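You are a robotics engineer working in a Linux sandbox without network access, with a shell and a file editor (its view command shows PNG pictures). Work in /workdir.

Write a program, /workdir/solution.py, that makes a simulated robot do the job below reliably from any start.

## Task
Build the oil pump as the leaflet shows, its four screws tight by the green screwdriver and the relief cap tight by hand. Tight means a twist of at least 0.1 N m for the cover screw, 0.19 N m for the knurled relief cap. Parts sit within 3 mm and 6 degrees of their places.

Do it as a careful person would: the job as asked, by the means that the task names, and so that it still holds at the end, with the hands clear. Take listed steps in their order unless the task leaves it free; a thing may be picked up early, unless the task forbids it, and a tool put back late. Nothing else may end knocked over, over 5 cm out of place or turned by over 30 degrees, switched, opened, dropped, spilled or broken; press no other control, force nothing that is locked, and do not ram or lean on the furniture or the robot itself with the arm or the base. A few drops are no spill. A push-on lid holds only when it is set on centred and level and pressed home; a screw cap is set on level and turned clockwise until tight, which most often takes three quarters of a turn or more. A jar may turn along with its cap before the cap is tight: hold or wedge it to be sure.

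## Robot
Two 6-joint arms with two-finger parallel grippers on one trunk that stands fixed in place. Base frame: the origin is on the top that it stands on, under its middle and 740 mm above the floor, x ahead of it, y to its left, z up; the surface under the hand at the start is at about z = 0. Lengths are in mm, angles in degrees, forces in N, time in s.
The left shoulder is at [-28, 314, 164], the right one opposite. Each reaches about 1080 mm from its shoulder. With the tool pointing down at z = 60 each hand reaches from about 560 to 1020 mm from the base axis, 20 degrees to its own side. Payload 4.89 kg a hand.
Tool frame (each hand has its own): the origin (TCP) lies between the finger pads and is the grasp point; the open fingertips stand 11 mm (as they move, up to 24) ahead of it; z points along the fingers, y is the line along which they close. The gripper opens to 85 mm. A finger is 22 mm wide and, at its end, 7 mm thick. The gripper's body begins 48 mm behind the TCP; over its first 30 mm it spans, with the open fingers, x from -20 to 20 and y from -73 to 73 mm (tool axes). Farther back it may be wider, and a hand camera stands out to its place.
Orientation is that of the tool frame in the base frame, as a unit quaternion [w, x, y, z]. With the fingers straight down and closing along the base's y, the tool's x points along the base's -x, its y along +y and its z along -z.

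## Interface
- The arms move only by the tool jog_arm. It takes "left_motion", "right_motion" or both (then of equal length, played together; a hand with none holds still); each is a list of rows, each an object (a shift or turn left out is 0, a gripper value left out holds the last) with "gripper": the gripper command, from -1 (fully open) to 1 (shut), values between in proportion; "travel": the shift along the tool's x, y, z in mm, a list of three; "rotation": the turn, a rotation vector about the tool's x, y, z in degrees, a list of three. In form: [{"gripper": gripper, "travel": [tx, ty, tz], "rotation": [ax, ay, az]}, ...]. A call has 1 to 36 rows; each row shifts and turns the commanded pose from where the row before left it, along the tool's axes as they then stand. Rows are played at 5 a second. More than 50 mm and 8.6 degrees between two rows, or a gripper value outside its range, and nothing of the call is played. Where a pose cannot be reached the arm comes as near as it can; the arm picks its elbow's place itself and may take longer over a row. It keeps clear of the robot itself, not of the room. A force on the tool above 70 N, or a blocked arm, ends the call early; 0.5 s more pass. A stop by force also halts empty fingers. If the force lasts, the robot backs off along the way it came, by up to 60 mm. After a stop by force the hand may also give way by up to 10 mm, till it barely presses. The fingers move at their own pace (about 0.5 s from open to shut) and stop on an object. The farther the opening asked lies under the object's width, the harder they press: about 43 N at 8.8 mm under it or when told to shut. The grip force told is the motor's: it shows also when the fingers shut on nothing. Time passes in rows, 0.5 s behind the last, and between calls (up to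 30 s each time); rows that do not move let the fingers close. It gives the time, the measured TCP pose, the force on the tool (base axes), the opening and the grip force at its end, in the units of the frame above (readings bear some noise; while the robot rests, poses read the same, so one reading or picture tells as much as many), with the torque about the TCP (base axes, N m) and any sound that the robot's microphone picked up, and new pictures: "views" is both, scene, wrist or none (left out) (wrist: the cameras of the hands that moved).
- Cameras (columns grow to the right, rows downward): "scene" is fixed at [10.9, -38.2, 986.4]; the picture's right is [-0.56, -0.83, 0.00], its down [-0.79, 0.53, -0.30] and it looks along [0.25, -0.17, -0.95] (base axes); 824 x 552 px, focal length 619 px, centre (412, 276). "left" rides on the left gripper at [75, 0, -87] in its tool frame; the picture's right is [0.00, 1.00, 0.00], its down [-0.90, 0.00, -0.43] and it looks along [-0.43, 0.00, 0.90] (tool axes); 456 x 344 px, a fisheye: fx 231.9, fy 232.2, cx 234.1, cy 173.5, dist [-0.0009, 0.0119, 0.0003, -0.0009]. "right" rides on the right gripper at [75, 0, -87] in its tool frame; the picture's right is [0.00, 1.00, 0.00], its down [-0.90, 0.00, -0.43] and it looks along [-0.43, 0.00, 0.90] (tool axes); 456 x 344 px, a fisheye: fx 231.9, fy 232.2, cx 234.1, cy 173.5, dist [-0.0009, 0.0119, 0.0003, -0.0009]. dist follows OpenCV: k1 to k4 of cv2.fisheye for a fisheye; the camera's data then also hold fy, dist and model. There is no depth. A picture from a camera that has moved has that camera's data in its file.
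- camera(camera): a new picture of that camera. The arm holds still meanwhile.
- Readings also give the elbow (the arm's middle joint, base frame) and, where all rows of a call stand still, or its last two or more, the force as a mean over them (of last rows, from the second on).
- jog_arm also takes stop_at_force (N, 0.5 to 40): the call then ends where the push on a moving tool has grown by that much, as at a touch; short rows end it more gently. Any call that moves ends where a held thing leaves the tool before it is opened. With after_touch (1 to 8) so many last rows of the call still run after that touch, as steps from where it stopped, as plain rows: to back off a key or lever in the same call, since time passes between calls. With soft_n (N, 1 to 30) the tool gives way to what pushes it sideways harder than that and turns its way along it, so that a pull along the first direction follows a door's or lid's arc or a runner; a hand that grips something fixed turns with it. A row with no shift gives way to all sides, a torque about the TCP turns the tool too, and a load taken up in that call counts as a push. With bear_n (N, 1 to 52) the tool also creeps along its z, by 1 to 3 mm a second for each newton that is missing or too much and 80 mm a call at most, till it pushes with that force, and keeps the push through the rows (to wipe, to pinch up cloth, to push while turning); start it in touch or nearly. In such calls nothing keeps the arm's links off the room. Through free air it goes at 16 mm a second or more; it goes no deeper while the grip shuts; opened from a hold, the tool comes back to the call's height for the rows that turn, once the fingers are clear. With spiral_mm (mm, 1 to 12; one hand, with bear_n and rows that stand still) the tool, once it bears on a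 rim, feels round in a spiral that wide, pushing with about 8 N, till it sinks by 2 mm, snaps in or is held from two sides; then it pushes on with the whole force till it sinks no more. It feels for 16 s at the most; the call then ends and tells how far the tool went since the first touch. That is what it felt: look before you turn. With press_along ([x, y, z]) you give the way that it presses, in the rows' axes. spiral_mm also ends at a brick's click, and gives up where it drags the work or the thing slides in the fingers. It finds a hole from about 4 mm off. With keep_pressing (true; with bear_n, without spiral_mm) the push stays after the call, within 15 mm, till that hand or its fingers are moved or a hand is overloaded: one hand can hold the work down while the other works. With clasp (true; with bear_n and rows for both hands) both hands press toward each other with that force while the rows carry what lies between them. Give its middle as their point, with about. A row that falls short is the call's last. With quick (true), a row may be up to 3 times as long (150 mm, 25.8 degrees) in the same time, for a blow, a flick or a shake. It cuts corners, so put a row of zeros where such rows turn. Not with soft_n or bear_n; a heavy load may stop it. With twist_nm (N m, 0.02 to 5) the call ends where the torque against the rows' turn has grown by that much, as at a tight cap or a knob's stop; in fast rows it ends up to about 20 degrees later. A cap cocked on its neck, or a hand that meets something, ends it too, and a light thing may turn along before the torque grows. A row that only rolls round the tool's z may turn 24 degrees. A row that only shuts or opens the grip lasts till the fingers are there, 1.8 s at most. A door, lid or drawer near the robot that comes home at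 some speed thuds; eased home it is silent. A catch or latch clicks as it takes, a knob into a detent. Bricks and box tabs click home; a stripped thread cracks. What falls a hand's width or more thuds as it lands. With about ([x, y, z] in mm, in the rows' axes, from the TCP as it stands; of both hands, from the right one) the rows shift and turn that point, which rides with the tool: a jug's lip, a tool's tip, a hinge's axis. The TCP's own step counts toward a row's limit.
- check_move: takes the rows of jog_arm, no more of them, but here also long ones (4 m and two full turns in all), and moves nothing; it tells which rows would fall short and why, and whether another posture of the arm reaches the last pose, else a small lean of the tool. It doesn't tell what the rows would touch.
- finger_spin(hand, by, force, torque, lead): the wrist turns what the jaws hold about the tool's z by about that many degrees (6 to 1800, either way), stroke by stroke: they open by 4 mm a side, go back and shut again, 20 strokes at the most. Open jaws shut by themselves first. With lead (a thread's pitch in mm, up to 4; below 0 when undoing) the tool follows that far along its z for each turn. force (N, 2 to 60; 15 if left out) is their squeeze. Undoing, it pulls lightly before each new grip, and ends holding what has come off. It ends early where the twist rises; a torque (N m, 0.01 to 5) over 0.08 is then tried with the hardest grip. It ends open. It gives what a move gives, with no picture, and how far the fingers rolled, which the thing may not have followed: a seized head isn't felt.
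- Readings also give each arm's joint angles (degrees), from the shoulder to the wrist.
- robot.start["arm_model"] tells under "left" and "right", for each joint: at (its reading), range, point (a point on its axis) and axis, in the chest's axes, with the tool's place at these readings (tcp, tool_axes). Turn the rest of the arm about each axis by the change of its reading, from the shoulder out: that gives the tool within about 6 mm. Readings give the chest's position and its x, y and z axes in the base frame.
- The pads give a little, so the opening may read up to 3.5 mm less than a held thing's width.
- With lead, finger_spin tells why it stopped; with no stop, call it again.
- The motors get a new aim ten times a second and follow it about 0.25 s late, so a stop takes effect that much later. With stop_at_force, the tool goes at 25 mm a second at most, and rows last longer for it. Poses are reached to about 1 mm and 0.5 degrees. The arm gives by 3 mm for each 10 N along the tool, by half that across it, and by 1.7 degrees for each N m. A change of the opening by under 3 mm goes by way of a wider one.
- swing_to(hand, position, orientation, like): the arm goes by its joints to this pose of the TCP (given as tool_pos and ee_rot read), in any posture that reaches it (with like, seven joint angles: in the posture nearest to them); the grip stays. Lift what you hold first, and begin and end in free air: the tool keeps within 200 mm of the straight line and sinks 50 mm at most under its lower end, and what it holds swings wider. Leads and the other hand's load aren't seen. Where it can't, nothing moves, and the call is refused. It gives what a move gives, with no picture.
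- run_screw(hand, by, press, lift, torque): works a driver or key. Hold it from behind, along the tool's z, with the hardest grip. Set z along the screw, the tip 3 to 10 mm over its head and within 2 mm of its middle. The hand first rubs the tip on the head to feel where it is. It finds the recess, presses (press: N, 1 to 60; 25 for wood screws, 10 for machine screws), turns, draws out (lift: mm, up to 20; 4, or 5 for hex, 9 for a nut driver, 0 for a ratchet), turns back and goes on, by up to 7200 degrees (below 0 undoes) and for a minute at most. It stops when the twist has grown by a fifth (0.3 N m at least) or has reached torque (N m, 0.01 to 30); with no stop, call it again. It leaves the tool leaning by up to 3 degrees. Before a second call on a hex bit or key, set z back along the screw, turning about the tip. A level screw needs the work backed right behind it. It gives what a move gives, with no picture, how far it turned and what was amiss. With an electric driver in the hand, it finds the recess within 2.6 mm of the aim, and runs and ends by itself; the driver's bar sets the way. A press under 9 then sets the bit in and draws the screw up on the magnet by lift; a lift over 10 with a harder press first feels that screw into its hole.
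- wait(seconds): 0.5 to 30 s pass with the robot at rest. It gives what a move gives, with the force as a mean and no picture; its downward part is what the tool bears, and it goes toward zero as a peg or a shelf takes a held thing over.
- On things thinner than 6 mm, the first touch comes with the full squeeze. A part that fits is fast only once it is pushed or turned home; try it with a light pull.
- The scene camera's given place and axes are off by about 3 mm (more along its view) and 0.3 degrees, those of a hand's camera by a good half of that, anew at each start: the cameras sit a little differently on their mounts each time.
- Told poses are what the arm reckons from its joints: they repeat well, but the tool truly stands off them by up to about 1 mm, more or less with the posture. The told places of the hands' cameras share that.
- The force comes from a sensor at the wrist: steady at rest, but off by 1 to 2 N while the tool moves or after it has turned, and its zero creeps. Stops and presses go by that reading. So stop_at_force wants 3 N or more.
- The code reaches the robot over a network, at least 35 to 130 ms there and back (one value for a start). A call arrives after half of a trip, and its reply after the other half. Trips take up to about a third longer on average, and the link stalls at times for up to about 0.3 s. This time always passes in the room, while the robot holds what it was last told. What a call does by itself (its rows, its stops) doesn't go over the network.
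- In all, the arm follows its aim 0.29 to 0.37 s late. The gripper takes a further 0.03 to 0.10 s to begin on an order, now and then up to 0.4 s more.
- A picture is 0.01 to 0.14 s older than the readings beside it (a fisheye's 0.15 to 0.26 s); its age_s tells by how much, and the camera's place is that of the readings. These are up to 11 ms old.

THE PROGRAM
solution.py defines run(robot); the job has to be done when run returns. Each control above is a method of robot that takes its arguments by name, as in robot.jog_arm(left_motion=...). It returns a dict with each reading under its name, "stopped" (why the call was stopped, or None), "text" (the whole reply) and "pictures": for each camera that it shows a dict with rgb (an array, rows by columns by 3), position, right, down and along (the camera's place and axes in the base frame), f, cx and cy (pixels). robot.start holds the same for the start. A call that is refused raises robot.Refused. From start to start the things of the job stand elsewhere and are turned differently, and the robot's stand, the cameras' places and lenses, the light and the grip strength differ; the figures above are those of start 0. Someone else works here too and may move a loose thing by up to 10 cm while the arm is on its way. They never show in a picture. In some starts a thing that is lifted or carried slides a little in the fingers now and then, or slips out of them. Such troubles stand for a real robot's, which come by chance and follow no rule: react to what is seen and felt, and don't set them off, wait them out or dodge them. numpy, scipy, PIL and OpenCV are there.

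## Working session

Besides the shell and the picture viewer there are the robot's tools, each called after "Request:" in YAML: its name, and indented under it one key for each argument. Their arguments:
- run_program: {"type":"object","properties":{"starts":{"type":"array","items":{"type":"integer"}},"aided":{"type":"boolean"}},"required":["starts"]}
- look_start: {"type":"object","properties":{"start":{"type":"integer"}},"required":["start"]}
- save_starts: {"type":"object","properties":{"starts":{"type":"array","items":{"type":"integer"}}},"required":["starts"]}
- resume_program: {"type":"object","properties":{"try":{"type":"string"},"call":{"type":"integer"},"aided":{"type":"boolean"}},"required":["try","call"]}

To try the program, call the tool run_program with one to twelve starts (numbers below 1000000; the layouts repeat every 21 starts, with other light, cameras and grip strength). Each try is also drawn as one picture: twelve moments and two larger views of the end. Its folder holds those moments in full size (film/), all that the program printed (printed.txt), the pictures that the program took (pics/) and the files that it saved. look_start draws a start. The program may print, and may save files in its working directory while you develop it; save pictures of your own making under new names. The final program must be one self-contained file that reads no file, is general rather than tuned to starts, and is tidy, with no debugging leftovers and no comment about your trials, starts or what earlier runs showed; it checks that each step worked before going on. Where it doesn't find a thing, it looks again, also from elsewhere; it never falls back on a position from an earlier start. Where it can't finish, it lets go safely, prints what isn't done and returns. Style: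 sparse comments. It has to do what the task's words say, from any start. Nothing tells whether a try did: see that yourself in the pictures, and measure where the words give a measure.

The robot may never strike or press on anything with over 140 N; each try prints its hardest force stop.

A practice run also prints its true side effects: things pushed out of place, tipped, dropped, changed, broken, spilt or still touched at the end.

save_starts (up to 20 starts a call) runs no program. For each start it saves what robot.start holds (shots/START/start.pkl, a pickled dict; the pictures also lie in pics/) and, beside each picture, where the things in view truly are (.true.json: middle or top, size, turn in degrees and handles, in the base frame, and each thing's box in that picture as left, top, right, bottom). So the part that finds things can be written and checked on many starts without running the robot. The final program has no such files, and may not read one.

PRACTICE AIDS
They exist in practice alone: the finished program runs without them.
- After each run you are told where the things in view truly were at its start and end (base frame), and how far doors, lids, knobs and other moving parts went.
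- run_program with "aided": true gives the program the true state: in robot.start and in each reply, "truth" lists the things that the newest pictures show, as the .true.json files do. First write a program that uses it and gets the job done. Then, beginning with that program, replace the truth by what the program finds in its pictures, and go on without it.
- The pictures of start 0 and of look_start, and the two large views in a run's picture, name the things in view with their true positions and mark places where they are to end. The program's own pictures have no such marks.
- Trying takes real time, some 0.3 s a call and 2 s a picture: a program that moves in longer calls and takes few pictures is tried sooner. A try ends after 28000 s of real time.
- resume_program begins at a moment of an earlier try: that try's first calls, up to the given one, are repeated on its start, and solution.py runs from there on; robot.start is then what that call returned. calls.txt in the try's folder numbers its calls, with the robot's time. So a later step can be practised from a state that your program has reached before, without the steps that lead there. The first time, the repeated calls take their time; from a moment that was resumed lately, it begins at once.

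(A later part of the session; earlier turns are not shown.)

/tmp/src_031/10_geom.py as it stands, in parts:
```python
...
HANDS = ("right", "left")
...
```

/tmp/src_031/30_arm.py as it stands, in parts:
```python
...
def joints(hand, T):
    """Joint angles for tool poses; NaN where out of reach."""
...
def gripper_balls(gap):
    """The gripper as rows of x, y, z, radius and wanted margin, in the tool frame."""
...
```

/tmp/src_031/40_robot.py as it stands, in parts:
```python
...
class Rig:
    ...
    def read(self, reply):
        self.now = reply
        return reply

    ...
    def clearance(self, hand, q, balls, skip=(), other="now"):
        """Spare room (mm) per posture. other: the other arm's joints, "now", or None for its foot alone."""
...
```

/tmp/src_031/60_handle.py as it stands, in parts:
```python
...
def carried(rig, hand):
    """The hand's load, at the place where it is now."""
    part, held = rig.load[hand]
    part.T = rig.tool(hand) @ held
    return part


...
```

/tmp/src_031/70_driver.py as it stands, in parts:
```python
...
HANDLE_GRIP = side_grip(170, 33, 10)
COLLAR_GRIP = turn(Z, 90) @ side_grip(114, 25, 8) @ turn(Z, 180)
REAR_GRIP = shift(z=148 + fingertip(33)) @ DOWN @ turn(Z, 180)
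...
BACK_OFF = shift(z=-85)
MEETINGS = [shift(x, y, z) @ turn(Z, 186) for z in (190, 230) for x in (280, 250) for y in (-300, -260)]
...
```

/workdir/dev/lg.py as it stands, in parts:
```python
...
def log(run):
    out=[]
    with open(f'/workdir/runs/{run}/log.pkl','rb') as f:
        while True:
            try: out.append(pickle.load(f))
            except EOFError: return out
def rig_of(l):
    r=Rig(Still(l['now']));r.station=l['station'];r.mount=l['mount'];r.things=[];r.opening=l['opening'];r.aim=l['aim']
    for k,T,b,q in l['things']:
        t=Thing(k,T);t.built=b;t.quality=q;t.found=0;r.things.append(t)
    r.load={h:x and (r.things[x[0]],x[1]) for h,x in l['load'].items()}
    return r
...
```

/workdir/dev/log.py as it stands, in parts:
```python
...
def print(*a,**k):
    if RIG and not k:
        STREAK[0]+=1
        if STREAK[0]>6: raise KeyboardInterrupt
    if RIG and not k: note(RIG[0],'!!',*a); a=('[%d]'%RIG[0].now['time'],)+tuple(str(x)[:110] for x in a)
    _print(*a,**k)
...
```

```bash
cd /workdir; cat src/60_handle.py src/65_fit.py
```

```text
# ---------------------------------------------------------------- keeping track of the parts

MAT_CORNERS = np.array([(-290.0, -385), (290, 420)])


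def missing(rig, kind):
    return sum(t.kind == kind for t in rig.things) < COUNTS[kind]


def survey(rig):
    """Looks over the whole mat and finds the loose parts afresh."""
    views = survey_views(rig)
    leaflet = next(t for t in rig.things if t.kind == "leaflet")
    leaflet.T = place_leaflet(rig, views)
    for view in views:
        view.backdrop = None
    stale = loose(rig)
    rig.things = [t for t in rig.things if t not in stale]
    discover(rig, views, *(MAT_CORNERS + rig.station[:2, 3]))


def search(rig, point, reach):
    """Finds afresh whatever lies within reach of point."""
    low, high = MAT_CORNERS + rig.station[:2, 3]
    centre, views = np.r_[point[:2], 20], []
    offsets = [(0, 0, 0)] if reach < 70 else [(x, y, 0) for x, y in ((1, 1), (1, -1), (-1, -1), (-1, 1))]
    for spot in centre + 0.5 * reach * np.array(offsets):
        spot[:2] = np.clip(spot[:2], low + 40, high - 40)
        views = look_round(rig, spot, 180 + 0.5 * reach, 3, views)
    stale = [t for t in loose(rig) if np.abs(t.middle - centre)[:2].max() < reach]
    rig.things = [t for t in rig.things if t not in stale]
    discover(rig, views, np.maximum(centre[:2] - reach - 25, low), np.minimum(centre[:2] + reach + 25, high))


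def recover(rig, part, point, reaches=(45, 130)):
    """Looks in widening circles for a part that is not where it should be."""
    rig.things = [t for t in rig.things if t is not part]
    for reach in reaches:
        search(rig, point, reach)
        if not missing(rig, part.kind):
            return
    survey(rig)


def known(rig, kind):
    """The loose parts of a kind; if none is known, they are looked for."""
    if not any(t.kind == kind for t in loose(rig)):
        survey(rig)
    parts = [t for t in loose(rig) if t.kind == kind]
    if not parts:
        raise Setback(f"no {kind} is to be seen")
    return parts


def still_there(rig, view, part):
    """Whether the view shows the part where it was; if so, its place is bettered."""
    others = [t for t in loose(rig) if t is not part]
    seen = match(rig, [view], part.kind, part.middle, 2.5, pose(R=part.T[:3, :3])[None], [lowest(part)], others)
    if seen.quality < 0.3 * part.quality - 0.1:
        return False
    yaw = 0.01 if upright(part) and part.kind not in PLATES else 1
    fit_edges(part, [view], [0.7, 0.7, 0.01, 0.01, 0.01, yaw], others + fixed(rig))
    return True


# ---------------------------------------------------------------- taking and putting

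def withdraw(rig, hand, back=35):
    """Takes an empty hand out along its fingers, and a full one straight up."""
    balls, T = rig.hand_balls(hand), rig.aim[hand]
    if height(T, balls) < 100:
        out = T if rig.load[hand] else T @ shift(z=-back)
        rig.line(hand, out, 12)
        rig.glide(hand, raised(out, balls), 15)


def sink(rig, hand, T, step, force=6):
    """A guarded move to T that makes up for how far the tool stands beside its aim."""
    off = (rig.aim[hand] - rig.tool(hand))[:3, 3] * [1, 1, 0]
    touch = rig.line(hand, pose(off) @ T, step, stop_at_force=force)["stopped"]
    if not touch and not rig.reached(hand, T, 5):
        rig.shun(hand, joints(hand, T)[0])
        raise Setback("the arm holds back")
    return touch


def holding(rig, hand):
    return rig.gap(hand) > 3.0


def carried(rig, hand):
    """The hand's load, at the place where it is now."""
    part, held = rig.load[hand]
    part.T = rig.tool(hand) @ held
    return part


def grasp(rig, hand, part, grip, width):
    """Shuts the fingers on the part, which they bring into their middle plane."""
    rig.set_opening(hand, 0)
    if not width - 4.5 < rig.gap(hand) < width + 3:
        raise Setback(f"the fingers did not shut on the {part.kind}")
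    off = inv(rig.tool(hand)) @ part.T @ grip
    rig.load[hand] = part, shift(off[0, 3], 0, off[2, 3]) @ turn(Y, rotvec(off)[1]) @ inv(grip)


def take(rig, move):
    hand, part = move.hand, move.part
    pick = part.T @ move.hold @ move.grip
    rig.flops.append((hand, pick))
    rig.set_opening(hand, min(rig.opening[hand], move.opening))
    rig.go(hand, raised(pick @ shift(z=-35), gripper_balls(move.opening)), [pick @ shift(z=-35), pick], [part])
    rig.set_opening(hand, move.opening)
    if not still_there(rig, snap(rig, hand), part) and rig.now["time"] > part.found + 30:
        rig.flops.pop()
        recover(rig, part, part.middle)
        raise Setback(f"the {part.kind} is not where it was")
    part.T = part.T @ move.hold
    pick = part.T @ move.grip
    try:
        feeling = thin(part, move.width)
        if sink(rig, hand, pick @ shift(z=-35), 10, 8) or sink(rig, hand, pick @ shift(z=-4 * feeling), 4, 8):
            raise Setback(f"the fingers met something beside the {part.kind}")
        if feeling and sink(rig, hand, shift(z=-2) @ pick, 0.5, 3.5):
            rig.line(hand, shift(z=0.7) @ rig.tool(hand))
        grasp(rig, hand, part, move.grip, move.width)
    except Setback:
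        rig.set_opening(hand, move.opening)
        withdraw(rig, hand)
        recover(rig, part, part.middle)
        raise
    withdraw(rig, hand)
    rig.flops.pop()


def release(rig, hand, width):
    rig.line(hand, rig.tool(hand), 2)
    carried(rig, hand)
    rig.load[hand] = None
    rig.set_opening(hand, width + 7)
    withdraw(rig, hand)


def fingers(rig, hand):
    tip, y = fingertip(rig.gap(hand)), rig.gap(hand) / 2
    return Thing("fingers", rig.tool(hand), [slab(11, 4, tip - 40, tip, 0, side * (y + 4), 0) for side in (-1, 1)]
                 + [slab(20, 70, -90, tip - 40 - 22), *(slab(14, 14, -60, tip - 38, 0, s * (y + 17)) for s in (-1, 1))])


def unmasked(view):
    view = copy.copy(view)
    view.free = np.ones(view.shape, bool)
    return view


def hover(rig, hand, goal):
    """Carries the load to above goal; gives a picture from there."""
    T = goal @ inv(rig.load[hand][1])
    rig.go(hand, raised(T, rig.hand_balls(hand), 100), [T], [t for t in rig.things if t.built or t.kind == "base"])
    view = snap(rig, hand)
    if not holding(rig, hand):
        raise Setback("the load has slipped out")
    part = carried(rig, hand)
    if part.kind != "driver":
        fit_edges(part, [unmasked(view)], [0.7, 0.2, 0.3, 0.1, 0.2, 0.1], [fingers(rig, hand)], rig.tool(hand))
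        rig.load[hand] = part, inv(rig.tool(hand)) @ part.T
    return view


def set_down(rig, hand, goal):
    hover(rig, hand, goal)
    part, held = rig.load[hand]
    T = goal @ inv(held)
    if not sink(rig, hand, shift(z=12) @ T, 5):
        sink(rig, hand, shift(z=-4) @ T, 1.0, 4)
    if not holding(rig, hand):
        raise Setback("the load has slipped out")
    release(rig, hand, rig.gap(hand))
    recover(rig, part, part.middle, (max(45, 0.6 * part.radius), 130))


def free_spots(rig, part):
    """Places on the mat with room round them, apart from each other, the nearest and roomiest first."""
    spots = carry(rig.station, lattice((-190, -300), (150, 260), 20, 12).reshape(-1, 3))
    room = np.min([t.distance(spots) for t in rig.things if t is not part], 0) - part.high[:2].max()
    feet = np.min([norm((spots - SHOULDER * m)[:, :2]) for m in MIRROR.values()], 0) - 110
    cost = norm(spots - part.middle) / 300 + 25 / np.clip(room, 1, 80) + 100 * ((room < 25) | (feet < 60))
    cost += 60 / np.clip(np.minimum(rig.room_distance(spots + 188 * Z, reach=200), feet), 10, 200)
    chosen = []
    for i in np.argsort(cost):
        if cost[i] < 50 and all(norm(spots[i] - spots[j]) > 50 for j in chosen):
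            chosen.append(i)
    return [(cost[i], pose(spots[i] * [1, 1, 0])) for i in chosen]


def resting(part, spot, attitude):
    """The part's pose with its middle over spot, lying on the mat in that attitude."""
    model = Thing(part.kind, pose(R=attitude[:3, :3]))
    return spot @ shift(*-model.middle[:2], -lowest(model)) @ model.T


def restings(kind):
    """The attitudes in which a part may be put down, as (cost, attitude)."""
    usual, *lying = attitudes(kind)
    groups = [usual] + (lying[2:] if kind in GEARS else lying[:1])
    return [(max(5 * i - 4, 0), T) for i, group in enumerate(groups) for T in group[::3 if kind == "driver" else 2]]


def free_places(rig, part, ways, count, distance=0):
    """Poses with room round them, as (cost, pose), on count spots of the mat that are that far away if possible."""
    low, high = MAT_CORNERS + rig.station[:2, 3]
    spine, found = np.linspace(0, part.length, 9)[:, None] * Z, []
    for cost, spot in sorted(free_spots(rig, part), key=lambda spot: norm((spot[1][:3, 3] - part.middle)[:2]) < distance):
        places = np.array([resting(part, spot, T) for _, T in ways])
        points = np.array([carry(T, spine) for T in places])
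        room = [t.distance(points) for t in rig.things if t is not part]
        room += [norm((points - SHOULDER * m)[..., :2]) - 80 for m in MIRROR.values()]
        room.append(np.minimum(points[..., :2] - low, high - points[..., :2]).min(-1))
        good = np.flatnonzero(np.min(room, (0, 2)) > part.high[:2].max() + 8)
        if len(good):
            found.append([(cost + ways[i][0], places[i]) for i in good])
        if len(found) == count:
            break
    return sum(found, [])


def plan_standing(rig, part, goals):
    """A move that stands the part on a free spot from which it can be taken to goals."""
    spots, was = [], part.T
    for cost, T in free_spots(rig, part)[:14]:
        part.T = T
        onward = len(spots) < 5 and plan_move(rig, part, goals, 5.1)
        if onward:
            spots.append((cost + onward.cost, T))
    part.T = was
    return plan_move(rig, part, spots) if spots else None


def regrasp_costs(rig, part, places):
    """What the surest grasp would cost with the part at each of the places."""
    if part.kind == "driver":
        return np.where(access(rig, "right", places @ HANDLE_GRIP, 33, 50, part, CRUISE + 6) > 3, 0, 20)
    costs = np.full(len(places), 10.0)
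    for cost, width, group in itertools.takewhile(lambda group: group[0] < 7, grips(part.kind)):
        for hand, grip in itertools.product(HANDS, group):
            picks = (shift(z=1.5 * (width < 12)) @ places[:, None] @ spins(part.kind, 90) @ grip).reshape(-1, 4, 4)
            rows = from_above(picks, True)
            rows = rows[costs[rows * len(places) // len(picks)] > cost]
            if len(rows):
                costs[rows[access(rig, hand, picks[rows], width, width + 9, part) > 1.2] * len(places) // len(picks)] = cost
    return costs


def plan_laying(rig, part, distance=60):
    """A move that gets the part out into the open, that far away at least, standing or lying."""
    goals = free_places(rig, part, restings(part.kind), 8 if part.kind == "driver" else 3, distance)
    if not goals:
        return None
    tolls, places = zip(*goals)
    return plan_move(rig, part, list(zip(tolls + regrasp_costs(rig, part, np.array(places)), places)), step=5)


def plan_clearing(rig, part):
    """A move that takes a neighbour out of the way."""
    near = [t for t in loose(rig) if t is not part and t.kind != "driver" and gap_to(part, [t]) < 70]
    for other in sorted(near, key=lambda t: gap_to(part, [t]))[:3]:
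        move = plan_laying(rig, other, 170)
        if move:
            return move
    return None


def put_aside(rig, hand):
    """Sets the load down on the mat: standing, lying, or else in the attitude in which it is held."""
    part, held = carried(rig, hand), rig.load[hand][1]
    width = rig.gap(hand)
    as_held = [(20, turn(Z, a) @ part.T) for a in range(0, 360, 30)]
    places = sorted(free_places(rig, part, restings(part.kind) + as_held, 12), key=lambda place: place[0])
    for _, T in places:
        targets = T @ spins(part.kind)
        targets = targets[from_above(targets @ inv(held), True)]
        spare = access(rig, hand, shift(z=width < 12) @ targets @ inv(held), width, width + 7, part) if len(targets) else [0]
        if max(spare) > 0.3:
            return set_down(rig, hand, targets[np.argmax(spare)])
    raise Setback(f"no room to put the {part.kind} down")


def tidy_up(rig):
    """After a setback: sets down any part in the hands, and looks for whatever has fallen."""
    fallen = []
    for hand in HANDS:
        if rig.load[hand] and not holding(rig, hand):
            fallen.append(carried(rig, hand))
            rig.load[hand] = None
            rig.things = [t for t in rig.things if t not in fallen]
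        withdraw(rig, hand)
        if rig.load[hand] and not wielded(rig, hand):
            put_aside(rig, hand)
    for part in fallen:
        recover(rig, part, part.middle, (130,))


# ---------------------------------------------------------------- fitting parts

# Where a part belongs; the height of its foot when it may first touch; at which heights it may be let go.
Seat = collections.namedtuple("Seat", "kind x y z entry releases")
PUMP = ([Seat("dowel", 0, y, 16.5, 28, [16.5]) for y in (45, -45)]
        + [Seat("housing", 0, 0, 28, 57.5, [28]), Seat("drive", 0, 16, 17.5, 35, [17.5]),
           Seat("idler", 0, -16, 17.5, 35, [17.5]), Seat("cover", 0, 0, 46, 84.5, [46]),
           Seat("bush", 0, 16, 47, 84.5, [47]), Seat("bush", 0, -16, 47, 68.5, [47])]
        + [Seat("screw", x, y, 27.3, 58, [28, 33]) for x, y in SCREW_SEATS])
VALVE = [Seat("piston", 0, -92, 22, 52, [43, 47.5]), Seat("spring", 0, -92, 44, 52, [44, 47.5]),
         Seat("cap", 0, -92, 44.5, 55, [44.5])]


def sight_station(rig, view):
    """The station's pose as this view shows it."""
    built = [t for t in rig.things if t.built]
    mark = Thing("base", rig.station)
    fit_edges(mark, [view], [1, 1, 0.01, 0.01, 0.01, 0.01], built)
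    return mark.T


def about(point, degrees):
    return pose(point) @ turn(Z, degrees) @ pose(-point)


def bear(rig, hand, force, twist=0.0, rows=5, **options):
    """Presses down, turning the load to and fro about its axis by twist."""
    T = rig.aim[hand]
    swings = np.sin(np.linspace(0, 2 * np.pi, 21)[1:]) * twist
    poses = [about(carried(rig, hand).middle, a) @ T for a in swings] if twist else [T] * rows
    return rig.play(hand, poses, bear_n=force, press_along=(-T[2, :3]).tolist(), **options)


def push_home(rig, hand, seat, goal):
    """Lowers the load into its seat, feeling for the way in wherever it catches."""
    T, level = goal @ inv(rig.load[hand][1]), goal[2, 3] - rig.station[2, 3]
    above, beyond = seat.entry - level, 2.0 * (level < seat.z + 1.5)

    def short():
        return rig.tool(hand)[2, 3] - T[2, 3]

    caught = sink(rig, hand, shift(z=above + 9) @ T, 5) or sink(rig, hand, shift(z=above + 3) @ T, 1.5)
    remedies, meshings = [], [12, -24] * (seat.kind == "idler")
    for _ in range(16):
        if not caught:
            sink(rig, hand, shift(z=-beyond) @ T, 1.2)
        before = short()
        # A part that has slid in the fingers bottoms a little early.
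        if before < np.clip(above - 3, 1.5, 6) or not holding(rig, hand):
            astray = norm((carried(rig, hand).T - goal)[:2, 3]) > (6 if seat.kind == "screw" else 3.2)
            return holding(rig, hand) and not astray
        if meshings and before > above - 4:
            rig.glide(hand, shift(z=above + 4) @ T, 3)
            T = about(goal[:3, 3], meshings.pop(0)) @ T
            rig.glide(hand, shift(z=above + 4) @ T, 3)
            caught = False
            continue
        twists = [{"twist": 18}] * (seat.kind == "idler") + [{"twist": 1.5}] * (seat.kind in PLATES)
        remedies = remedies or [{}, *twists, {"spiral_mm": 3}, {"spiral_mm": 6}, None]
        remedy = remedies.pop(0)
        if remedy is None:
            break
        bear(rig, hand, 11, **remedy)
        caught = short() > before - 3
        if not caught:
            remedies = []
            if "spiral_mm" in remedy:
                T = pose([*rig.tool(hand)[:2, 3], T[2, 3]], rig.tool(hand)[:3, :3])
    return False


def reach_over(rig, part, opening, level, hands=HANDS, leans=(0,)):
    """Brings an empty hand over the part; gives it and its pose with the lowest edge of the fingers at level."""
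    yaws = (90, 270) if part.kind in PLATES else range(0, 360, 15)
    balls = gripper_balls(opening)
    for lean, hand in itertools.product(leans, hands):
        tips = turn(Y, lean) @ DOWN @ shift(x=11 * np.sign(lean) * (abs(lean) > 5), z=-fingertip(opening))
        tools = np.array([pose([*part.T[:2, 3], level]) @ turn(Z, yaw) @ tips for yaw in yaws])
        spare = spare_room(rig, hand, [(tools, balls), (shift(z=40) @ tools, balls)], [part])
        cost = norm((joints(hand, tools) - rig.q(hand)) * SWEEP) - 5 * np.minimum(spare, 8)
        T = tools[np.where(spare > 0.5, cost, np.inf).argmin()]
        if spare.max() > 0.5 and rig.way_for(hand, [T], [part]):
            rig.go(hand, raised(T, balls, max(level, part.T[2, 3] + part.length) + 16), [T], [part])
            rig.set_opening(hand, opening)
            return hand, T
    raise Setback(f"the hand cannot get over the {part.kind}")


def stands_proud(rig, part, hands=HANDS):
    """Feels by how much the top of a built part stands above where it should, after pressing it home."""
    opening = max(2 * part.solids[-1, 3] - 9, 0)
    hand, T = reach_over(rig, part, opening, part.T[2, 3] + part.length, hands, (0, 8, -8, 16, -16, 26, -26))
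    sink(rig, hand, shift(z=-5) @ T, 1.5, 4)
    if rig.tool(hand)[2, 3] > T[2, 3] + 1.2:
        bear(rig, hand, 18, rows=8)
    proud = rig.tool(hand)[2, 3] - T[2, 3]
    withdraw(rig, hand, 15)
    return proud


def next_move(rig, seat):
    """A move toward filling the seat, and whether it ends there."""
    room = Thing("room", rig.station, [slab(29, 54, 29, 100), rod(16, 44, 100, y=-92)])
    intruders = [t for t in loose(rig) if gap_to(t, [room]) < 3]
    clearing = cheapest(plan_laying(rig, part) for part in intruders)
    if clearing:
        return clearing, False
    goals = [(1.5 * i, rig.station @ shift(seat.x, seat.y, z)) for i, z in enumerate(seat.releases)]
    parts = known(rig, seat.kind)
    move = cheapest(plan_move(rig, part, goals, 10) for part in parts)
    # Pressed home in a grip from the side, a part may swivel between the pads.
    doubt = 4 * (move is not None and angle(move.grip[:3, 2], -Z) > 40)
    if move and move.cost + doubt < 6:
        return move, True
    detour = cheapest(plan_standing(rig, part, goals) for part in parts)
    if move and not (detour and detour.cost < move.cost + doubt + 1):
        return move, True
    detour = detour or cheapest(plan_laying(rig, p) for p in parts) or cheapest(plan_clearing(rig, p) for p in parts)
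    if not detour:
        survey(rig)
        raise Setback(f"the {seat.kind} cannot be reached")
    return detour, False


def install(rig, seat):
    """Finds a part for the seat and builds it in, or brings it a step nearer to that."""
    move, direct = next_move(rig, seat)
    hand, part = move.hand, move.part
    take(rig, move)
    if not direct:
        set_down(rig, hand, move.goal)
        return False
    home = rig.station @ shift(seat.x, seat.y, seat.z)
    try:
        view = hover(rig, hand, move.goal)
        if not push_home(rig, hand, seat, sight_station(rig, view) @ inv(rig.station) @ move.goal):
            raise Setback(f"the {seat.kind} does not go in")
    except Setback:
        # A part that slips out right over its seat may drop into it.
        if holding(rig, hand) or norm((carried(rig, hand).T - home)[:2, 3]) > 8:
            raise
    slipped = not holding(rig, hand)
    release(rig, hand, move.width)
    if slipped and seat.kind == "piston":
        recover(rig, part, home[:3, 3], (130,))
        if not missing(rig, "piston"):
            raise Setback("the piston has slipped out")
        rig.things.append(part)
    part.T, part.built = home, True
    # The piston is out of the fingers' reach; the spring's height vouches for it.
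    proud = 0 if seat.kind == "piston" else stands_proud(rig, part, (hand, OTHER[hand]))
    if abs(proud) > 2.8:
        part.T, part.built, part.found = shift(z=proud) @ part.T, False, np.inf
        if proud < 0 or slipped:
            recover(rig, part, part.middle, (130,))
        raise Setback(f"the {seat.kind} is not in its seat")
    return True


def tighten_cap(rig):
    cap = next(t for t in rig.things if t.kind == "cap" and t.built)
    hand, T = reach_over(rig, cap, 42, cap.T[2, 3] + 21, leans=(0, 1, -1, 2, -2, 3, -3))
    if sink(rig, hand, T, 3):
        raise Setback("the fingers do not get round the cap")
    for _ in range(5):
        reply = rig.work(hand, rig.robot.finger_spin(hand=hand, by=720, force=25, torque=0.35, lead=1.5))
        if reply["stopped"]:
            break
    withdraw(rig, hand)
    cap.T = rig.station @ shift(VALVE[-1].x, VALVE[-1].y, VALVE[-1].z - 4.2)
    return "twist" in (reply["stopped"] or "") and stands_proud(rig, cap) < 1.5
```

```bash
cd /workdir; cat dev/log.py dev/lg.py dev/off.py; cat mk.sh; cat /tmp/top.txt | tail -30
```

```text
import re,pickle,time,sys,traceback,zlib
np.set_printoptions(precision=1,suppress=True,linewidth=220)
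NAMES={'dowel pin':'dowel','gear housing':'housing','long-shafted drive gear':'drive','black idler gear':'idler','pump cover':'cover','bronze bush':'bush','relief piston':'piston','relief spring':'spring','cover screw':'screw','knurled relief cap':'cap','green cross screwdriver':'driver'}
LOG=[];T00=time.time();RIG=[]
def state(rig):
    return dict(now={k:v for k,v in rig.now.items() if k not in('pictures','truth')},station=rig.station,mount=dict(rig.mount),opening=dict(rig.opening),aim=dict(rig.aim),
      things=[(t.kind,t.T.copy(),t.built,getattr(t,'quality',0)) for t in rig.things],home=rig.driver_home,call=NC[0],
      load={h:l and (rig.things.index(l[0]) if l[0] in rig.things else -1,l[1].copy()) for h,l in rig.load.items()})
def snap(rig,hand):
    rig.read(rig.robot.wait(seconds=0.5)); o=rig.robot.camera(camera=hand); p=o['pictures'][hand]; rig.truth=o.get('truth')
    tag=sys._getframe(1).f_code.co_name
    if tag=='look': tag='/'.join(f.name for f in traceback.extract_stack()[-6:-3] if not f.name.startswith(('<','w')))
    with open('log.pkl','ab') as f: pickle.dump(dict(pic=p,hand=hand,truth=rig.truth,tag=tag,**state(rig)),f)
    LOG.append(tag)
    return View(rig,p,hand)
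def true_of(rig,kind,near):
    c=[t for t in (getattr(rig,'truth',None) or []) if NAMES.get(t['name'])==kind]
    if not c: return 'unseen'
    t=min(c,key=lambda t:norm(t['centre']-near)); return 'true-belief %s tilt %s'%(t['centre']-near,t['tilt'])
def note(rig,*a):
    with open('trace.txt','a') as f: print('[%d p%d c%d]'%(rig.now['time'],len(LOG),NC[0]),*a,file=f)
_print=print
def print(*a,**k):
    if RIG and not k:
        STREAK[0]+=1
        if STREAK[0]>6: raise KeyboardInterrupt
    if RIG and not k: note(RIG[0],'!!',*a); a=('[%d]'%RIG[0].now['time'],)+tuple(str(x)[:110] for x in a)
    _print(*a,**k)
NC=[0];STREAK=[0]
_persist=persist
def persist(*a,**k):
    STREAK[0]=0;return _persist(*a,**k)
def traced(name,after=None,before=None):
    f=globals()[name]
    def w(*a,**k):
        if before: before(*a,**k)
        r=f(*a,**k)
        if after: after(r,*a,**k)
        return r
    globals()[name]=w
def count_calls(robot):
    for n in('jog_arm','camera','wait','run_screw','finger_spin','swing_to','check_move'):
        def mk(f):
            def g(*a,**k): NC[0]+=1; return f(*a,**k)
            return g
        setattr(robot,n,mk(getattr(robot,n)))
_init=Rig.__init__
def _i(self,robot):
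    if hasattr(robot,'jog_arm'): count_calls(robot)
    _init(self,robot); RIG[:]=[self]
Rig.__init__=_i
def extra(rig):
    out=[l for l in rig.now['text'].split('\n') if not l.startswith(('left','right','chest','time','stops so','head pan'))]
    return '; '.join(re.sub(r'stopped in row (\d+) \(\w+ hand\)',r'row \1',l).split('; the commanded')[0].replace('the force on the tool changed by as much as was asked','touch') for l in out)
def rel(rig,p): return carry(inv(rig.station),p)
def load_at(rig,h): return rel(rig,(rig.tool(h)@rig.load[h][1])[:3,3]) if rig.load[h] else 'tool %s'%rel(rig,rig.tool(h)[:3,3])
def held6(rig,h,g):
    o=g@rig.load[h][1]; return o[:3,3],rotvec(o)
def held_off(rig,h):
    if not rig.load[h]: return ''
    return min((held6(rig,h,g) for g in(HANDLE_GRIP,COLLAR_GRIP,REAR_GRIP)),key=lambda o:norm(o[0]))
traced('take',before=lambda rig,m:note(rig,'TAKE',m.part.kind,rel(rig,m.part.middle),'tilt %d'%angle(m.part.axis,Z),m.hand,'cost %.1f w%d/%d pitch %d'%(m.cost,m.width,m.opening,angle(m.grip[:3,2],-Z)),'to',m.goal is not None and rel(rig,m.goal[:3,3]),m.goal is not None and int(angle(m.goal[:3,2],Z))))
traced('still_there',lambda r,rig,v,p:note(rig,'  there',r,true_of(rig,p.kind,p.middle)))
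traced('grasp',lambda r,rig,h,p,g,w:note(rig,'  gap',rig.gap(h),'off',(rig.load[h][1]@g)[:3,3]))
traced('hover',lambda r,rig,h,g:note(rig,'  hover',rig.load[h][0].kind,'gap',rig.gap(h),true_of(rig,rig.load[h][0].kind,rig.load[h][0].middle)))
traced('sight_station',lambda r,rig,v:note(rig,'  station',(inv(rig.station)@r)[:3,3]))
traced('sink',lambda r,rig,h,T,*a,**k:(r or rig.load[h] and a[0]<1.3) and note(rig,'  sink',load_at(rig,h),extra(rig)))
traced('bear',lambda r,rig,h,*a,**k:note(rig,'  bear',a,k,load_at(rig,h),extra(rig)))
traced('stands_proud',lambda r,rig,p,*a:note(rig,'  proud',p.kind,'%.1f'%r))
traced('install',lambda r,rig,s:r and note(rig,'DONE',s.kind))
traced('search',lambda r,rig,p,reach:note(rig,'searched',rel(rig,p),reach,[(t.kind,rel(rig,t.middle).round().tolist(),int(angle(t.axis,Z)),round(float(t.quality),2)) for t in loose(rig) if t.found==rig.now['time']]))
traced('survey',lambda r,rig:note(rig,'survey',rig.station[:3,3],'extra',dict(collections.Counter(t.kind for t in rig.things if t.kind in COUNTS)-collections.Counter(COUNTS)),'missing',dict(collections.Counter(COUNTS)-collections.Counter(t.kind for t in rig.things)),'real %d'%(time.time()-T00)))
traced('sight_driver',lambda r,rig,h:note(rig,'  sighted by',h,held_off(rig,OTHER[h]),true_of(rig,'driver',rig.load[OTHER[h]][0].middle)))
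traced('hand_over',lambda r,rig,h,*a:note(rig,'HANDED to',h,held_off(rig,h),rig.gap(h)))
traced('gauge_tip',lambda r,rig:note(rig,'GAUGED',r,held_off(rig,'right')))
traced('screwing_pose',lambda r,rig,tip:note(rig,'SCREW',rel(rig,tip),'lean %.1f'%angle(r[:3,2],-Z),joints('right',r)[0]))
traced('tighten_screw',lambda r,rig,*a:note(rig,'TIGHT',a))
traced('return_driver',lambda r,rig:note(rig,'RETURNED',r))
traced('tighten_cap',lambda r,rig:note(rig,'CAP',r))
_work=Rig.work
def _w(self,h,reply):
    _work(self,h,reply); note(self,'  work',load_at(self,h),'lean %.1f q6 %d gap %.1f'%(angle(self.tool(h)[:3,2],-Z),self.q(h)[5],self.gap(h)),extra(self)); return reply
Rig.work=_w
_follow=Rig.follow
def _f(self,h,path):
    ok=_follow(self,h,path)
    if not ok: note(self,'BALKED',h,extra(self),self.q(h),np.round(path[-1]),self.q(OTHER[h]))
    return ok
Rig.follow=_f
_run=run
def run(robot):
    try: _run(robot)
    except KeyboardInterrupt: _print('aborted')
    except Exception: _print(traceback.format_exc()[-900:])
    note(RIG[0],'END real %d'%(time.time()-T00))
import sys,time,pickle,glob;sys.path.insert(0,'/workdir/dev')
from data import *
g=load('/workdir/dev/exp.py');globals().update(g);np.set_printoptions(precision=1,suppress=True,linewidth=200)
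cv2.setNumThreads(1)
def log(run):
    out=[]
    with open(f'/workdir/runs/{run}/log.pkl','rb') as f:
        while True:
            try: out.append(pickle.load(f))
            except EOFError: return out
def rig_of(l):
    r=Rig(Still(l['now']));r.station=l['station'];r.mount=l['mount'];r.things=[];r.opening=l['opening'];r.aim=l['aim']
    for k,T,b,q in l['things']:
        t=Thing(k,T);t.built=b;t.quality=q;t.found=0;r.things.append(t)
    r.load={h:x and (r.things[x[0]],x[1]) for h,x in l['load'].items()}
    return r
def view_of(l,r=None):
    r=r or rig_of(l);v=View(r,l['pic'],l['hand']);v.raw=l['pic']['rgb'];v.truth=l['truth'];v.tag=l['tag'];return v
def true_near(l,kind,p):
    c=[t for t in truth_things(l['truth'] or []) if t.kind==kind]
    return min(c,key=lambda t:norm(t.middle-p)) if c else None
import glob,json,pickle,sys
def load(*files,pattern='/workdir/src/[1-9]*.py'):
    g={}
    src=''.join(open(f).read() for f in sorted(glob.glob(pattern)))+''.join(open(f).read() for f in files)
    src=src.replace('spare[part] = np.min(worst, 0)','spare[part] = np.min(worst, 0);self.worst=np.array(worst)')
    open('/tmp/_all.py','w').write(src)
    exec(compile(src,'/tmp/_all.py','exec'),g); return g
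class Fake:
    def __init__(s,n):
        s.start=pickle.load(open(f'/workdir/shots/{n}/start.pkl','rb'))
        seen=[]
        for f in glob.glob(f'/workdir/shots/{n}/**/*.true.json',recursive=True):
            t=json.load(open(f))
            for x in (t if isinstance(t,list) else t.get('things',t)):
                if not any(y['name']==x['name'] and y['centre']==x['centre'] for y in seen): seen.append(x)
        s.start['truth']=seen
#!/bin/bash
# experiment build: library + dev logging + given body
cd /workdir; cat src/[1-7]*.py dev/log.py $1 > solution.py; python3 -c "import ast;ast.parse(open('solution.py').read())"
    4 root       0 -20       0      0      0 I   0.0   0.0   0:00.00 kworker/R+
    5 root       0 -20       0      0      0 I   0.0   0.0   0:00.00 kworker/R+
    6 root       0 -20       0      0      0 I   0.0   0.0   0:00.00 kworker/R+
    7 root       0 -20       0      0      0 I   0.0   0.0   0:00.00 kworker/R+
    8 root       0 -20       0      0      0 I   0.0   0.0   0:00.00 kworker/R+
   10 root       0 -20       0      0      0 I   0.0   0.0   0:00.00 kworker/0+
   13 root       0 -20       0      0      0 I   0.0   0.0   0:00.00 kworker/R+
   14 root      20   0       0      0      0 S   0.0   0.0   0:00.06 ksoftirqd+
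   15 root      20   0       0      0      0 I   0.0   0.0   0:03.08 rcu_preem+
   16 root      20   0       0      0      0 S   0.0   0.0   0:00.00 rcu_exp_p+
   17 root      20   0       0      0      0 S   0.0   0.0   0:00.00 rcu_exp_g+
   18 root      rt   0       0      0      0 S   0.0   0.0   0:00.27 migration+
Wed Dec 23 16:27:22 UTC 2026

  PID USER      PR  NI    VIRT    RES    SHR S  %CPU  %MEM     TIME+ COMMAND
  440 root      20   0   45556  29564   5644 S   4.9   0.7   3:30.51 python3.13
    1 root      10 -10   66732  14280   9968 S   0.0   0.3   2:57.56 process_a+
    2 root      20   0       0      0      0 S   0.0   0.0   0:00.01 kthreadd
    3 root      20   0       0      0      0 S   0.0   0.0   0:00.00 pool_work+
    4 root       0 -20       0      0      0 I   0.0   0.0   0:00.00 kworker/R+
    5 root       0 -20       0      0      0 I   0.0   0.0   0:00.00 kworker/R+
    6 root       0 -20       0      0      0 I   0.0   0.0   0:00.00 kworker/R+
    7 root       0 -20       0      0      0 I   0.0   0.0   0:00.00 kworker/R+
    8 root       0 -20       0      0      0 I   0.0   0.0   0:00.00 kworker/R+
   10 root       0 -20       0      0      0 I   0.0   0.0   0:00.00 kworker/0+
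   13 root       0 -20       0      0      0 I   0.0   0.0   0:00.00 kworker/R+
   14 root      20   0       0      0      0 S   0.0   0.0   0:00.06 ksoftirqd+
   15 root      20   0       0      0      0 I   0.0   0.0   0:03.09 rcu_preem+
   16 root      20   0       0      0      0 S   0.0   0.0   0:00.00 rcu_exp_p+
   17 root      20   0       0      0      0 S   0.0   0.0   0:00.00 rcu_exp_g+
```

```bash
cd /workdir; pkill top; pkill -f "top.txt"; export OMP_NUM_THREADS=1; tail -12 runs/031_start39/calls.txt | cut -c1-250; cat > /tmp/t39.py <<'E'
exec(open('/workdir/dev/lg.py').read())
L=log('031_start39')
l=L[-1];print(len(L),l['tag'],l['call'])
r=rig_of(l)
print({h:r.q(h) for h in HANDS}, r.station[:3,3], r.load)
d=carried(r,'right'); print(d.T)
for M in MEETINGS:
    print(M[:3,3])
    for h,G,n in (('right',HANDLE_GRIP,'H'),('right',HANDLE_GRIP@BACK_OFF,'Hb'),('right',REAR_GRIP,'R'),('right',REAR_GRIP@BACK_OFF,'Rb'),('left',COLLAR_GRIP,'C')):
        q=joints(h,M@G)
        c=r.clearance(h,q,gripper_balls(60),other=None)
        print('  ',h,n,q[0],c,r.worst[:,0])
E
python3 /tmp/t39.py
```

```text
718 2065.0 s jog_arm
719 2066.5 s jog_arm
720 2067.9 s jog_arm
721 2069.8 s jog_arm
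722 2070.8 s jog_arm
723 2072.0 s jog_arm
724 2073.1 s jog_arm
725 2074.3 s jog_arm
726 2075.5 s jog_arm
727 2076.6 s jog_arm
728 2077.8 s jog_arm
729 2079.0 s jog_arm
100 sight_driver 716
{'right': array([ -4.2, -41.6, 107.5,  66.5,  90.2, -11. ]), 'left': array([ 49.5,  21.3, 122.8, 234.1,  56. ,   0. ])} [ 250.7 -436.2   -0.8] {'right': (<Thing object at 0x7f776d12ae40>, array([[  1. ,  -0. ,  -0. ,   1.5],
       [ -0. ,  -1. ,  -0. ,   1.2],
       [ -0. ,   0. ,  -1. , 170.8],
       [  0. ,   0. ,   0. ,   1. ]])), 'left': None}
[[  -1.     0.1   -0.   247.6]
 [  -0.1   -1.     0.  -299.9]
 [  -0.     0.     1.   229.7]
 [   0.     0.     0.     1. ]]
[ 280. -300.  190.]
   right H [ 1.5 14.1 93.1 17.2 94.5  0. ] [35.2] [ 199.9   44.1  343.    35.2  198.   229.9  361.2 1051.   514.4]
   right Hb [ 2.2 25.4 77.6 12.9 93.8  0. ] [-15.] [ 115.3  -15.   347.2   32.6  268.1  245.7  413.4 1301.9  514.4]
   right R [ -3.7 -38.6 112.7  74.1  90.   -9.7] [82.6] [335.7  92.7 349.1  82.6 178.9 253.9 299.5 313.8 514.7]
   right Rb [ -3.7 -34.3  98.   63.7  90.   -9.7] [81.8] [335.7  92.7 349.1  81.8 242.4 279.9 295.  313.8 514.7]
   left C [ 51.9  34.8 107.3 232.   57.9   0. ] [39.3] [ 192.8   39.3  871.8  114.3  461.7  204.8  252.1 1067.4  158.3]
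[ 280. -260.  190.]
   right H [ 6.2 15.9 90.8 16.7 89.8  0. ] [45.3] [ 199.8   45.7  349.    45.3  210.1  233.8  361.6 1090.8  515.4]
   right Hb [ 6.2 27.1 75.1 12.1 89.8  0. ] [-15.] [ 115.3  -15.   349.    41.2  280.2  245.1  413.  1337.8  515.4]
   right R [  6.5 -35.1 111.5  76.4  90.    0.5] [82.6] [335.7  92.7 312.3  82.6 202.1 256.5 338.6 378.1 515.5]
   right Rb [  6.5 -31.3  97.   65.7  90.    0.5] [82.6] [335.7  92.7 315.   82.6 260.3 280.6 332.1 378.1 515.5]
   left C [ 48.7  31.5 113.8 235.3  54.7   0. ] [23.4] [192.8  23.4 889.3 115.7 422.1 194.  266.6 957.4 183.1]
[ 250. -300.  190.]
   right H [ 1.6 10.3 97.9 18.1 94.4  0. ] [36.4] [229.9  58.8 342.4  36.4 176.3 219.  345.9 965.3 514.4]
   right Hb [ 2.3 21.4 83.3 14.7 93.7  0. ] [15.] [ 145.3   15.   346.5   34.5  243.2  243.4  393.3 1215.4  514.5]
   right R [ -4.3 -43.  113.8  70.8  90.  -10.3] [82.6] [343.3  92.7 349.1  82.6 156.5 251.3 303.  236.2 514.8]
   right Rb [ -4.3 -38.1  99.1  61.   90.  -10.3] [79.5] [365.7  92.7 349.1  79.5 224.5 279.2 296.1 236.2 514.8]
   left C [ 54.8  33.8 109.2 233.   60.8   0. ] [32.1] [ 192.8   32.1  875.3  111.7  453.2  201.4  241.1 1035.2  140. ]
[ 250. -260.  190.]
   right H [ 6.7 12.1 95.6 17.7 89.3  0. ] [47.2] [ 229.8   60.6  349.    47.2  188.   224.2  347.  1007.4  515.6]
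   right Hb [ 6.6 23.2 80.8 14.  89.4  0. ] [15.] [ 145.3   15.   349.    43.5  255.3  244.6  393.  1253.2  515.5]
   right R [  7.5 -39.  112.8  73.8  90.    1.5] [82.6] [343.3  92.7 305.3  82.6 180.6 253.6 350.5 307.2 515.9]
   right Rb [  7.5 -34.6  98.1  63.5  90.    1.5] [82.6] [365.7  92.7 308.7  82.6 242.6 279.9 341.6 307.2 515.9]
   left C [ 51.7  30.5 115.8 236.3  57.7   0. ] [20.2] [192.8  20.2 892.8 113.1 412.9 189.  256.1 922.5 163.1]
[ 280. -300.  230.]
   right H [ 1.5 12.8 88.8 11.5 94.5  0. ] [29.9] [ 199.9   69.5  342.7   29.9  225.3  227.7  355.7 1051.   514.4]
   right Hb [ 2.2 24.4 73.1  7.5 93.8  0. ] [-15.] [ 115.3  -15.   347.    28.3  290.6  235.7  408.3 1301.9  514.4]
   right R [ -3.7 -36.8 106.   69.2  90.   -9.7] [82.6] [335.7  92.7 349.1  82.6 207.4 268.9 297.4 313.8 514.7]
   right Rb [ -3.7 -31.7  90.5  58.8  90.   -9.7] [78.4] [335.7  92.7 349.1  78.4 275.3 283.5 293.2 313.8 514.7]
   left C [ 51.9  30.5 106.4 226.9  57.9   0. ] [92.8] [ 232.8   92.8  892.8  115.4  472.5  212.1  255.5 1067.4  178.3]
[ 280. -260.  230.]
   right H [ 6.2 14.6 86.5 11.1 89.8  0. ] [40.5] [ 199.8   69.5  349.    40.5  236.7  230.3  356.5 1090.8  515.4]
   right Hb [ 6.2 26.1 70.5  6.7 89.8  0. ] [-15.] [ 115.3  -15.   349.    37.3  302.   233.8  408.3 1337.8  515.4]
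   right R [  6.5 -33.5 104.9  71.4  90.    0.5] [82.6] [335.7  92.7 313.4  82.6 228.5 270.6 335.7 378.1 515.5]
   right Rb [  6.5 -28.8  89.4  60.6  90.    0.5] [82.6] [335.7  92.7 316.8  82.6 289.5 283.3 328.6 378.1 515.5]
   left C [ 48.7  26.9 112.9 229.7  54.7   0. ] [92.8] [232.8  92.8 912.  117.3 433.6 202.9 269.8 957.4 202.1]
[ 250. -300.  230.]
   right H [ 1.6  8.8 93.5 12.4 94.4  0. ] [30.8] [229.9  92.7 342.1  30.8 205.  219.1 340.8 965.3 514.4]
   right Hb [ 2.3 20.3 78.8  9.2 93.7  0. ] [15.] [ 145.3   15.   346.2   29.8  267.3  236.2  387.8 1215.4  514.5]
   right R [ -4.3 -40.9 107.1  66.2  90.  -10.3] [82.6] [365.7  92.7 349.1  82.6 187.3 267.2 299.8 236.2 514.8]
   right Rb [ -4.3 -35.3  91.5  56.3  90.  -10.3] [75.9] [365.7  92.7 349.1  75.9 259.2 283.7 293.2 236.2 514.8]
   left C [ 54.8  29.4 108.3 227.7  60.8   0. ] [92.8] [ 232.8   92.8  897.9  112.8  464.2  209.1  246.3 1035.2  161.9]
[ 250. -260.  230.]
   right H [ 6.7 10.8 91.2 12.  89.3  0. ] [42.1] [ 229.8   92.7  349.    42.1  216.5  223.2  342.3 1007.4  515.6]
   right Hb [ 6.6 22.1 76.4  8.5 89.4  0. ] [15.] [ 145.3   15.   349.    39.3  278.6  236.2  388.  1253.2  515.5]
   right R [  7.5 -37.1 106.1  68.9  90.    1.5] [82.6] [365.7  92.7 306.7  82.6 208.9 268.7 346.6 307.2 515.9]
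   right Rb [  7.5 -32.   90.6  58.6  90.    1.5] [82.6] [365.7  92.7 310.8  82.6 273.3 283.5 336.9 307.2 515.9]
   left C [ 51.7  25.7 114.9 230.6  57.7   0. ] [92.8] [232.8  92.8 917.4 114.8 424.7 198.4 261.4 922.5 183.6]
```

```bash
cd /workdir; grep -l "" runs/031_*/trace.txt >/dev/null; grep -E "BALKED|leant|blocked|hardest|!!|70 N|too hard|overload" runs/031_*/trace.txt | cut -c1-260; ls runs/031_start31; cat runs/031_start31/printed.txt
```

```text
runs/031_start22/trace.txt:[652 p56 c358] !! setback: the screw is not where it was
runs/031_start22/trace.txt:[721 p62 c400] !! setback: the screw is not where it was
runs/031_start22/trace.txt:[2105 p119 c845] !! the pump is built
runs/031_start23/trace.txt:[2000 p106 c764] !! the pump is built
runs/031_start24/trace.txt:[518 p51 c283] !! setback: the fingers did not shut on the cover
runs/031_start24/trace.txt:[1861 p109 c743] !! setback: the screw is not known to be tight: the bit has found no recess
runs/031_start24/trace.txt:[2418 p134 c944] !! the pump is built
runs/031_start25/trace.txt:[1713 p100 c665] !! setback: the screw is not known to be tight: the bit has found no recess
runs/031_start25/trace.txt:[2006 p125 c821] !! setback: the fingers did not shut on the spring
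runs/031_start25/trace.txt:[2180 p129 c887] !! the pump is built
runs/031_start27/trace.txt:[2018 p106 c765] !! the pump is built
runs/031_start28/trace.txt:[380 p45 c202] !! setback: the fingers met something beside the housing
runs/031_start28/trace.txt:[1183 p79 c571] !! setback: the screw is not known to be tight: the driver has shifted
runs/031_start28/trace.txt:[1631 p103 c698] !! setback: the screw is not known to be tight: the bit has found no recess
runs/031_start28/trace.txt:[2463 p134 c931] !! the pump is built
runs/031_start29/trace.txt:[491 p47 c265] !! setback: the idler is not in its seat
runs/031_start29/trace.txt:[817 p64 c450] !! setback: the screw does not go in
runs/031_start29/trace.txt:[823 p64 c453] !! setback: stopped on the way: stopped in row 13 (right hand): the held thing left the tool; the commanded pose is now the measured one
runs/031_start29/trace.txt:[1187 p91 c659] !! setback: stopped on the way: stopped in row 1 (right hand): the held thing left the tool; the commanded pose is now the measured one
runs/031_start29/trace.txt:[1648 p110 c770] !! setback: the screw is not known to be tight: the bit has found no recess
runs/031_start29/trace.txt:[1686 p115 c791] !! setback: stopped on the way: stopped in row 11 (right hand): the held thing left the tool; the commanded pose is now the measured one
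runs/031_start29/trace.txt:[2623 p158 c1093] !! the pump is built
runs/031_start31/trace.txt:[360 p43 c191] !! setback: the fingers did not shut on the housing
runs/031_start31/trace.txt:[1618 p95 c654] !! setback: the screw is not known to be tight: the bit has found no recess
runs/031_start31/trace.txt:[2223 p120 c855] !! the pump is built
runs/031_start34/trace.txt:[418 p45 c223] !! setback: the fingers did not shut on the drive
runs/031_start34/trace.txt:[1389 p87 c625] !! setback: the screw is not known to be tight: the bit has found no recess
runs/031_start34/trace.txt:[1666 p105 c722] !! setback: the screw is not known to be tight: the bit has found no recess
runs/031_start34/trace.txt:[1982 p123 c820] !! setback: the screw is not known to be tight: the bit has found no recess
runs/031_start34/trace.txt:[2491 p148 c1022] !! the pump is built
runs/031_start35/trace.txt:[657 p64 c364] !! setback: the fingers did not shut on the bush
runs/031_start35/trace.txt:[2093 p121 c852] !! the pump is built
runs/031_start39/trace.txt:[461 p44 c217] BALKED left  [88.  11.8 82.9 92.4 90.9 35.9] [ 79.  30.  86. 116.  90. -56.] [-90.3 -22.2  95.2  73.2  89.8  -0.4]
runs/031_start39/trace.txt:[626 p49 c297] !! setback: a straight move ended early: stopped in row 6 (left hand): the held thing left the tool; the commanded pose is now the measured one
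runs/031_start39/trace.txt:[786 p58 c381] !! setback: stopped on the way: stopped in row 2 (right hand): the held thing left the tool; the commanded pose is now the measured one
runs/031_start39/trace.txt:[954 p65 c439] BALKED left  [ 68.7  21.3  48.6  71.5  89.9 137.7] [-10. -25.  75.  50.  90.   0.] [-29.9 -22.1  95.1  73.1  90.1   0.2]
runs/031_start39/trace.txt:[2072 p100 c723] !! setback: no free way to the driver
runs/031_start39/trace.txt:[2073 p100 c724] !! setback: no free way to the driver
runs/031_start39/trace.txt:[2074 p100 c725] !! setback: no free way to the driver
runs/031_start39/trace.txt:[2075 p100 c726] !! setback: no free way to the driver
runs/031_start39/trace.txt:[2076 p100 c727] !! setback: no free way to the driver
runs/031_start39/trace.txt:[2077 p100 c728] !! setback: no free way to the driver
runs/031_start40/trace.txt:[1768 p101 c703] !! setback: the screw is not known to be tight: the bit has found no recess
runs/031_start40/trace.txt:[2233 p120 c871] !! the pump is built
calls.txt
film
film.png
log.pkl
pics
printed.txt
solution.py
trace.txt
[360] setback: the fingers did not shut on the housing
[1618] setback: the screw is not known to be tight: the bit has found no recess
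[2223] the pump is built
```

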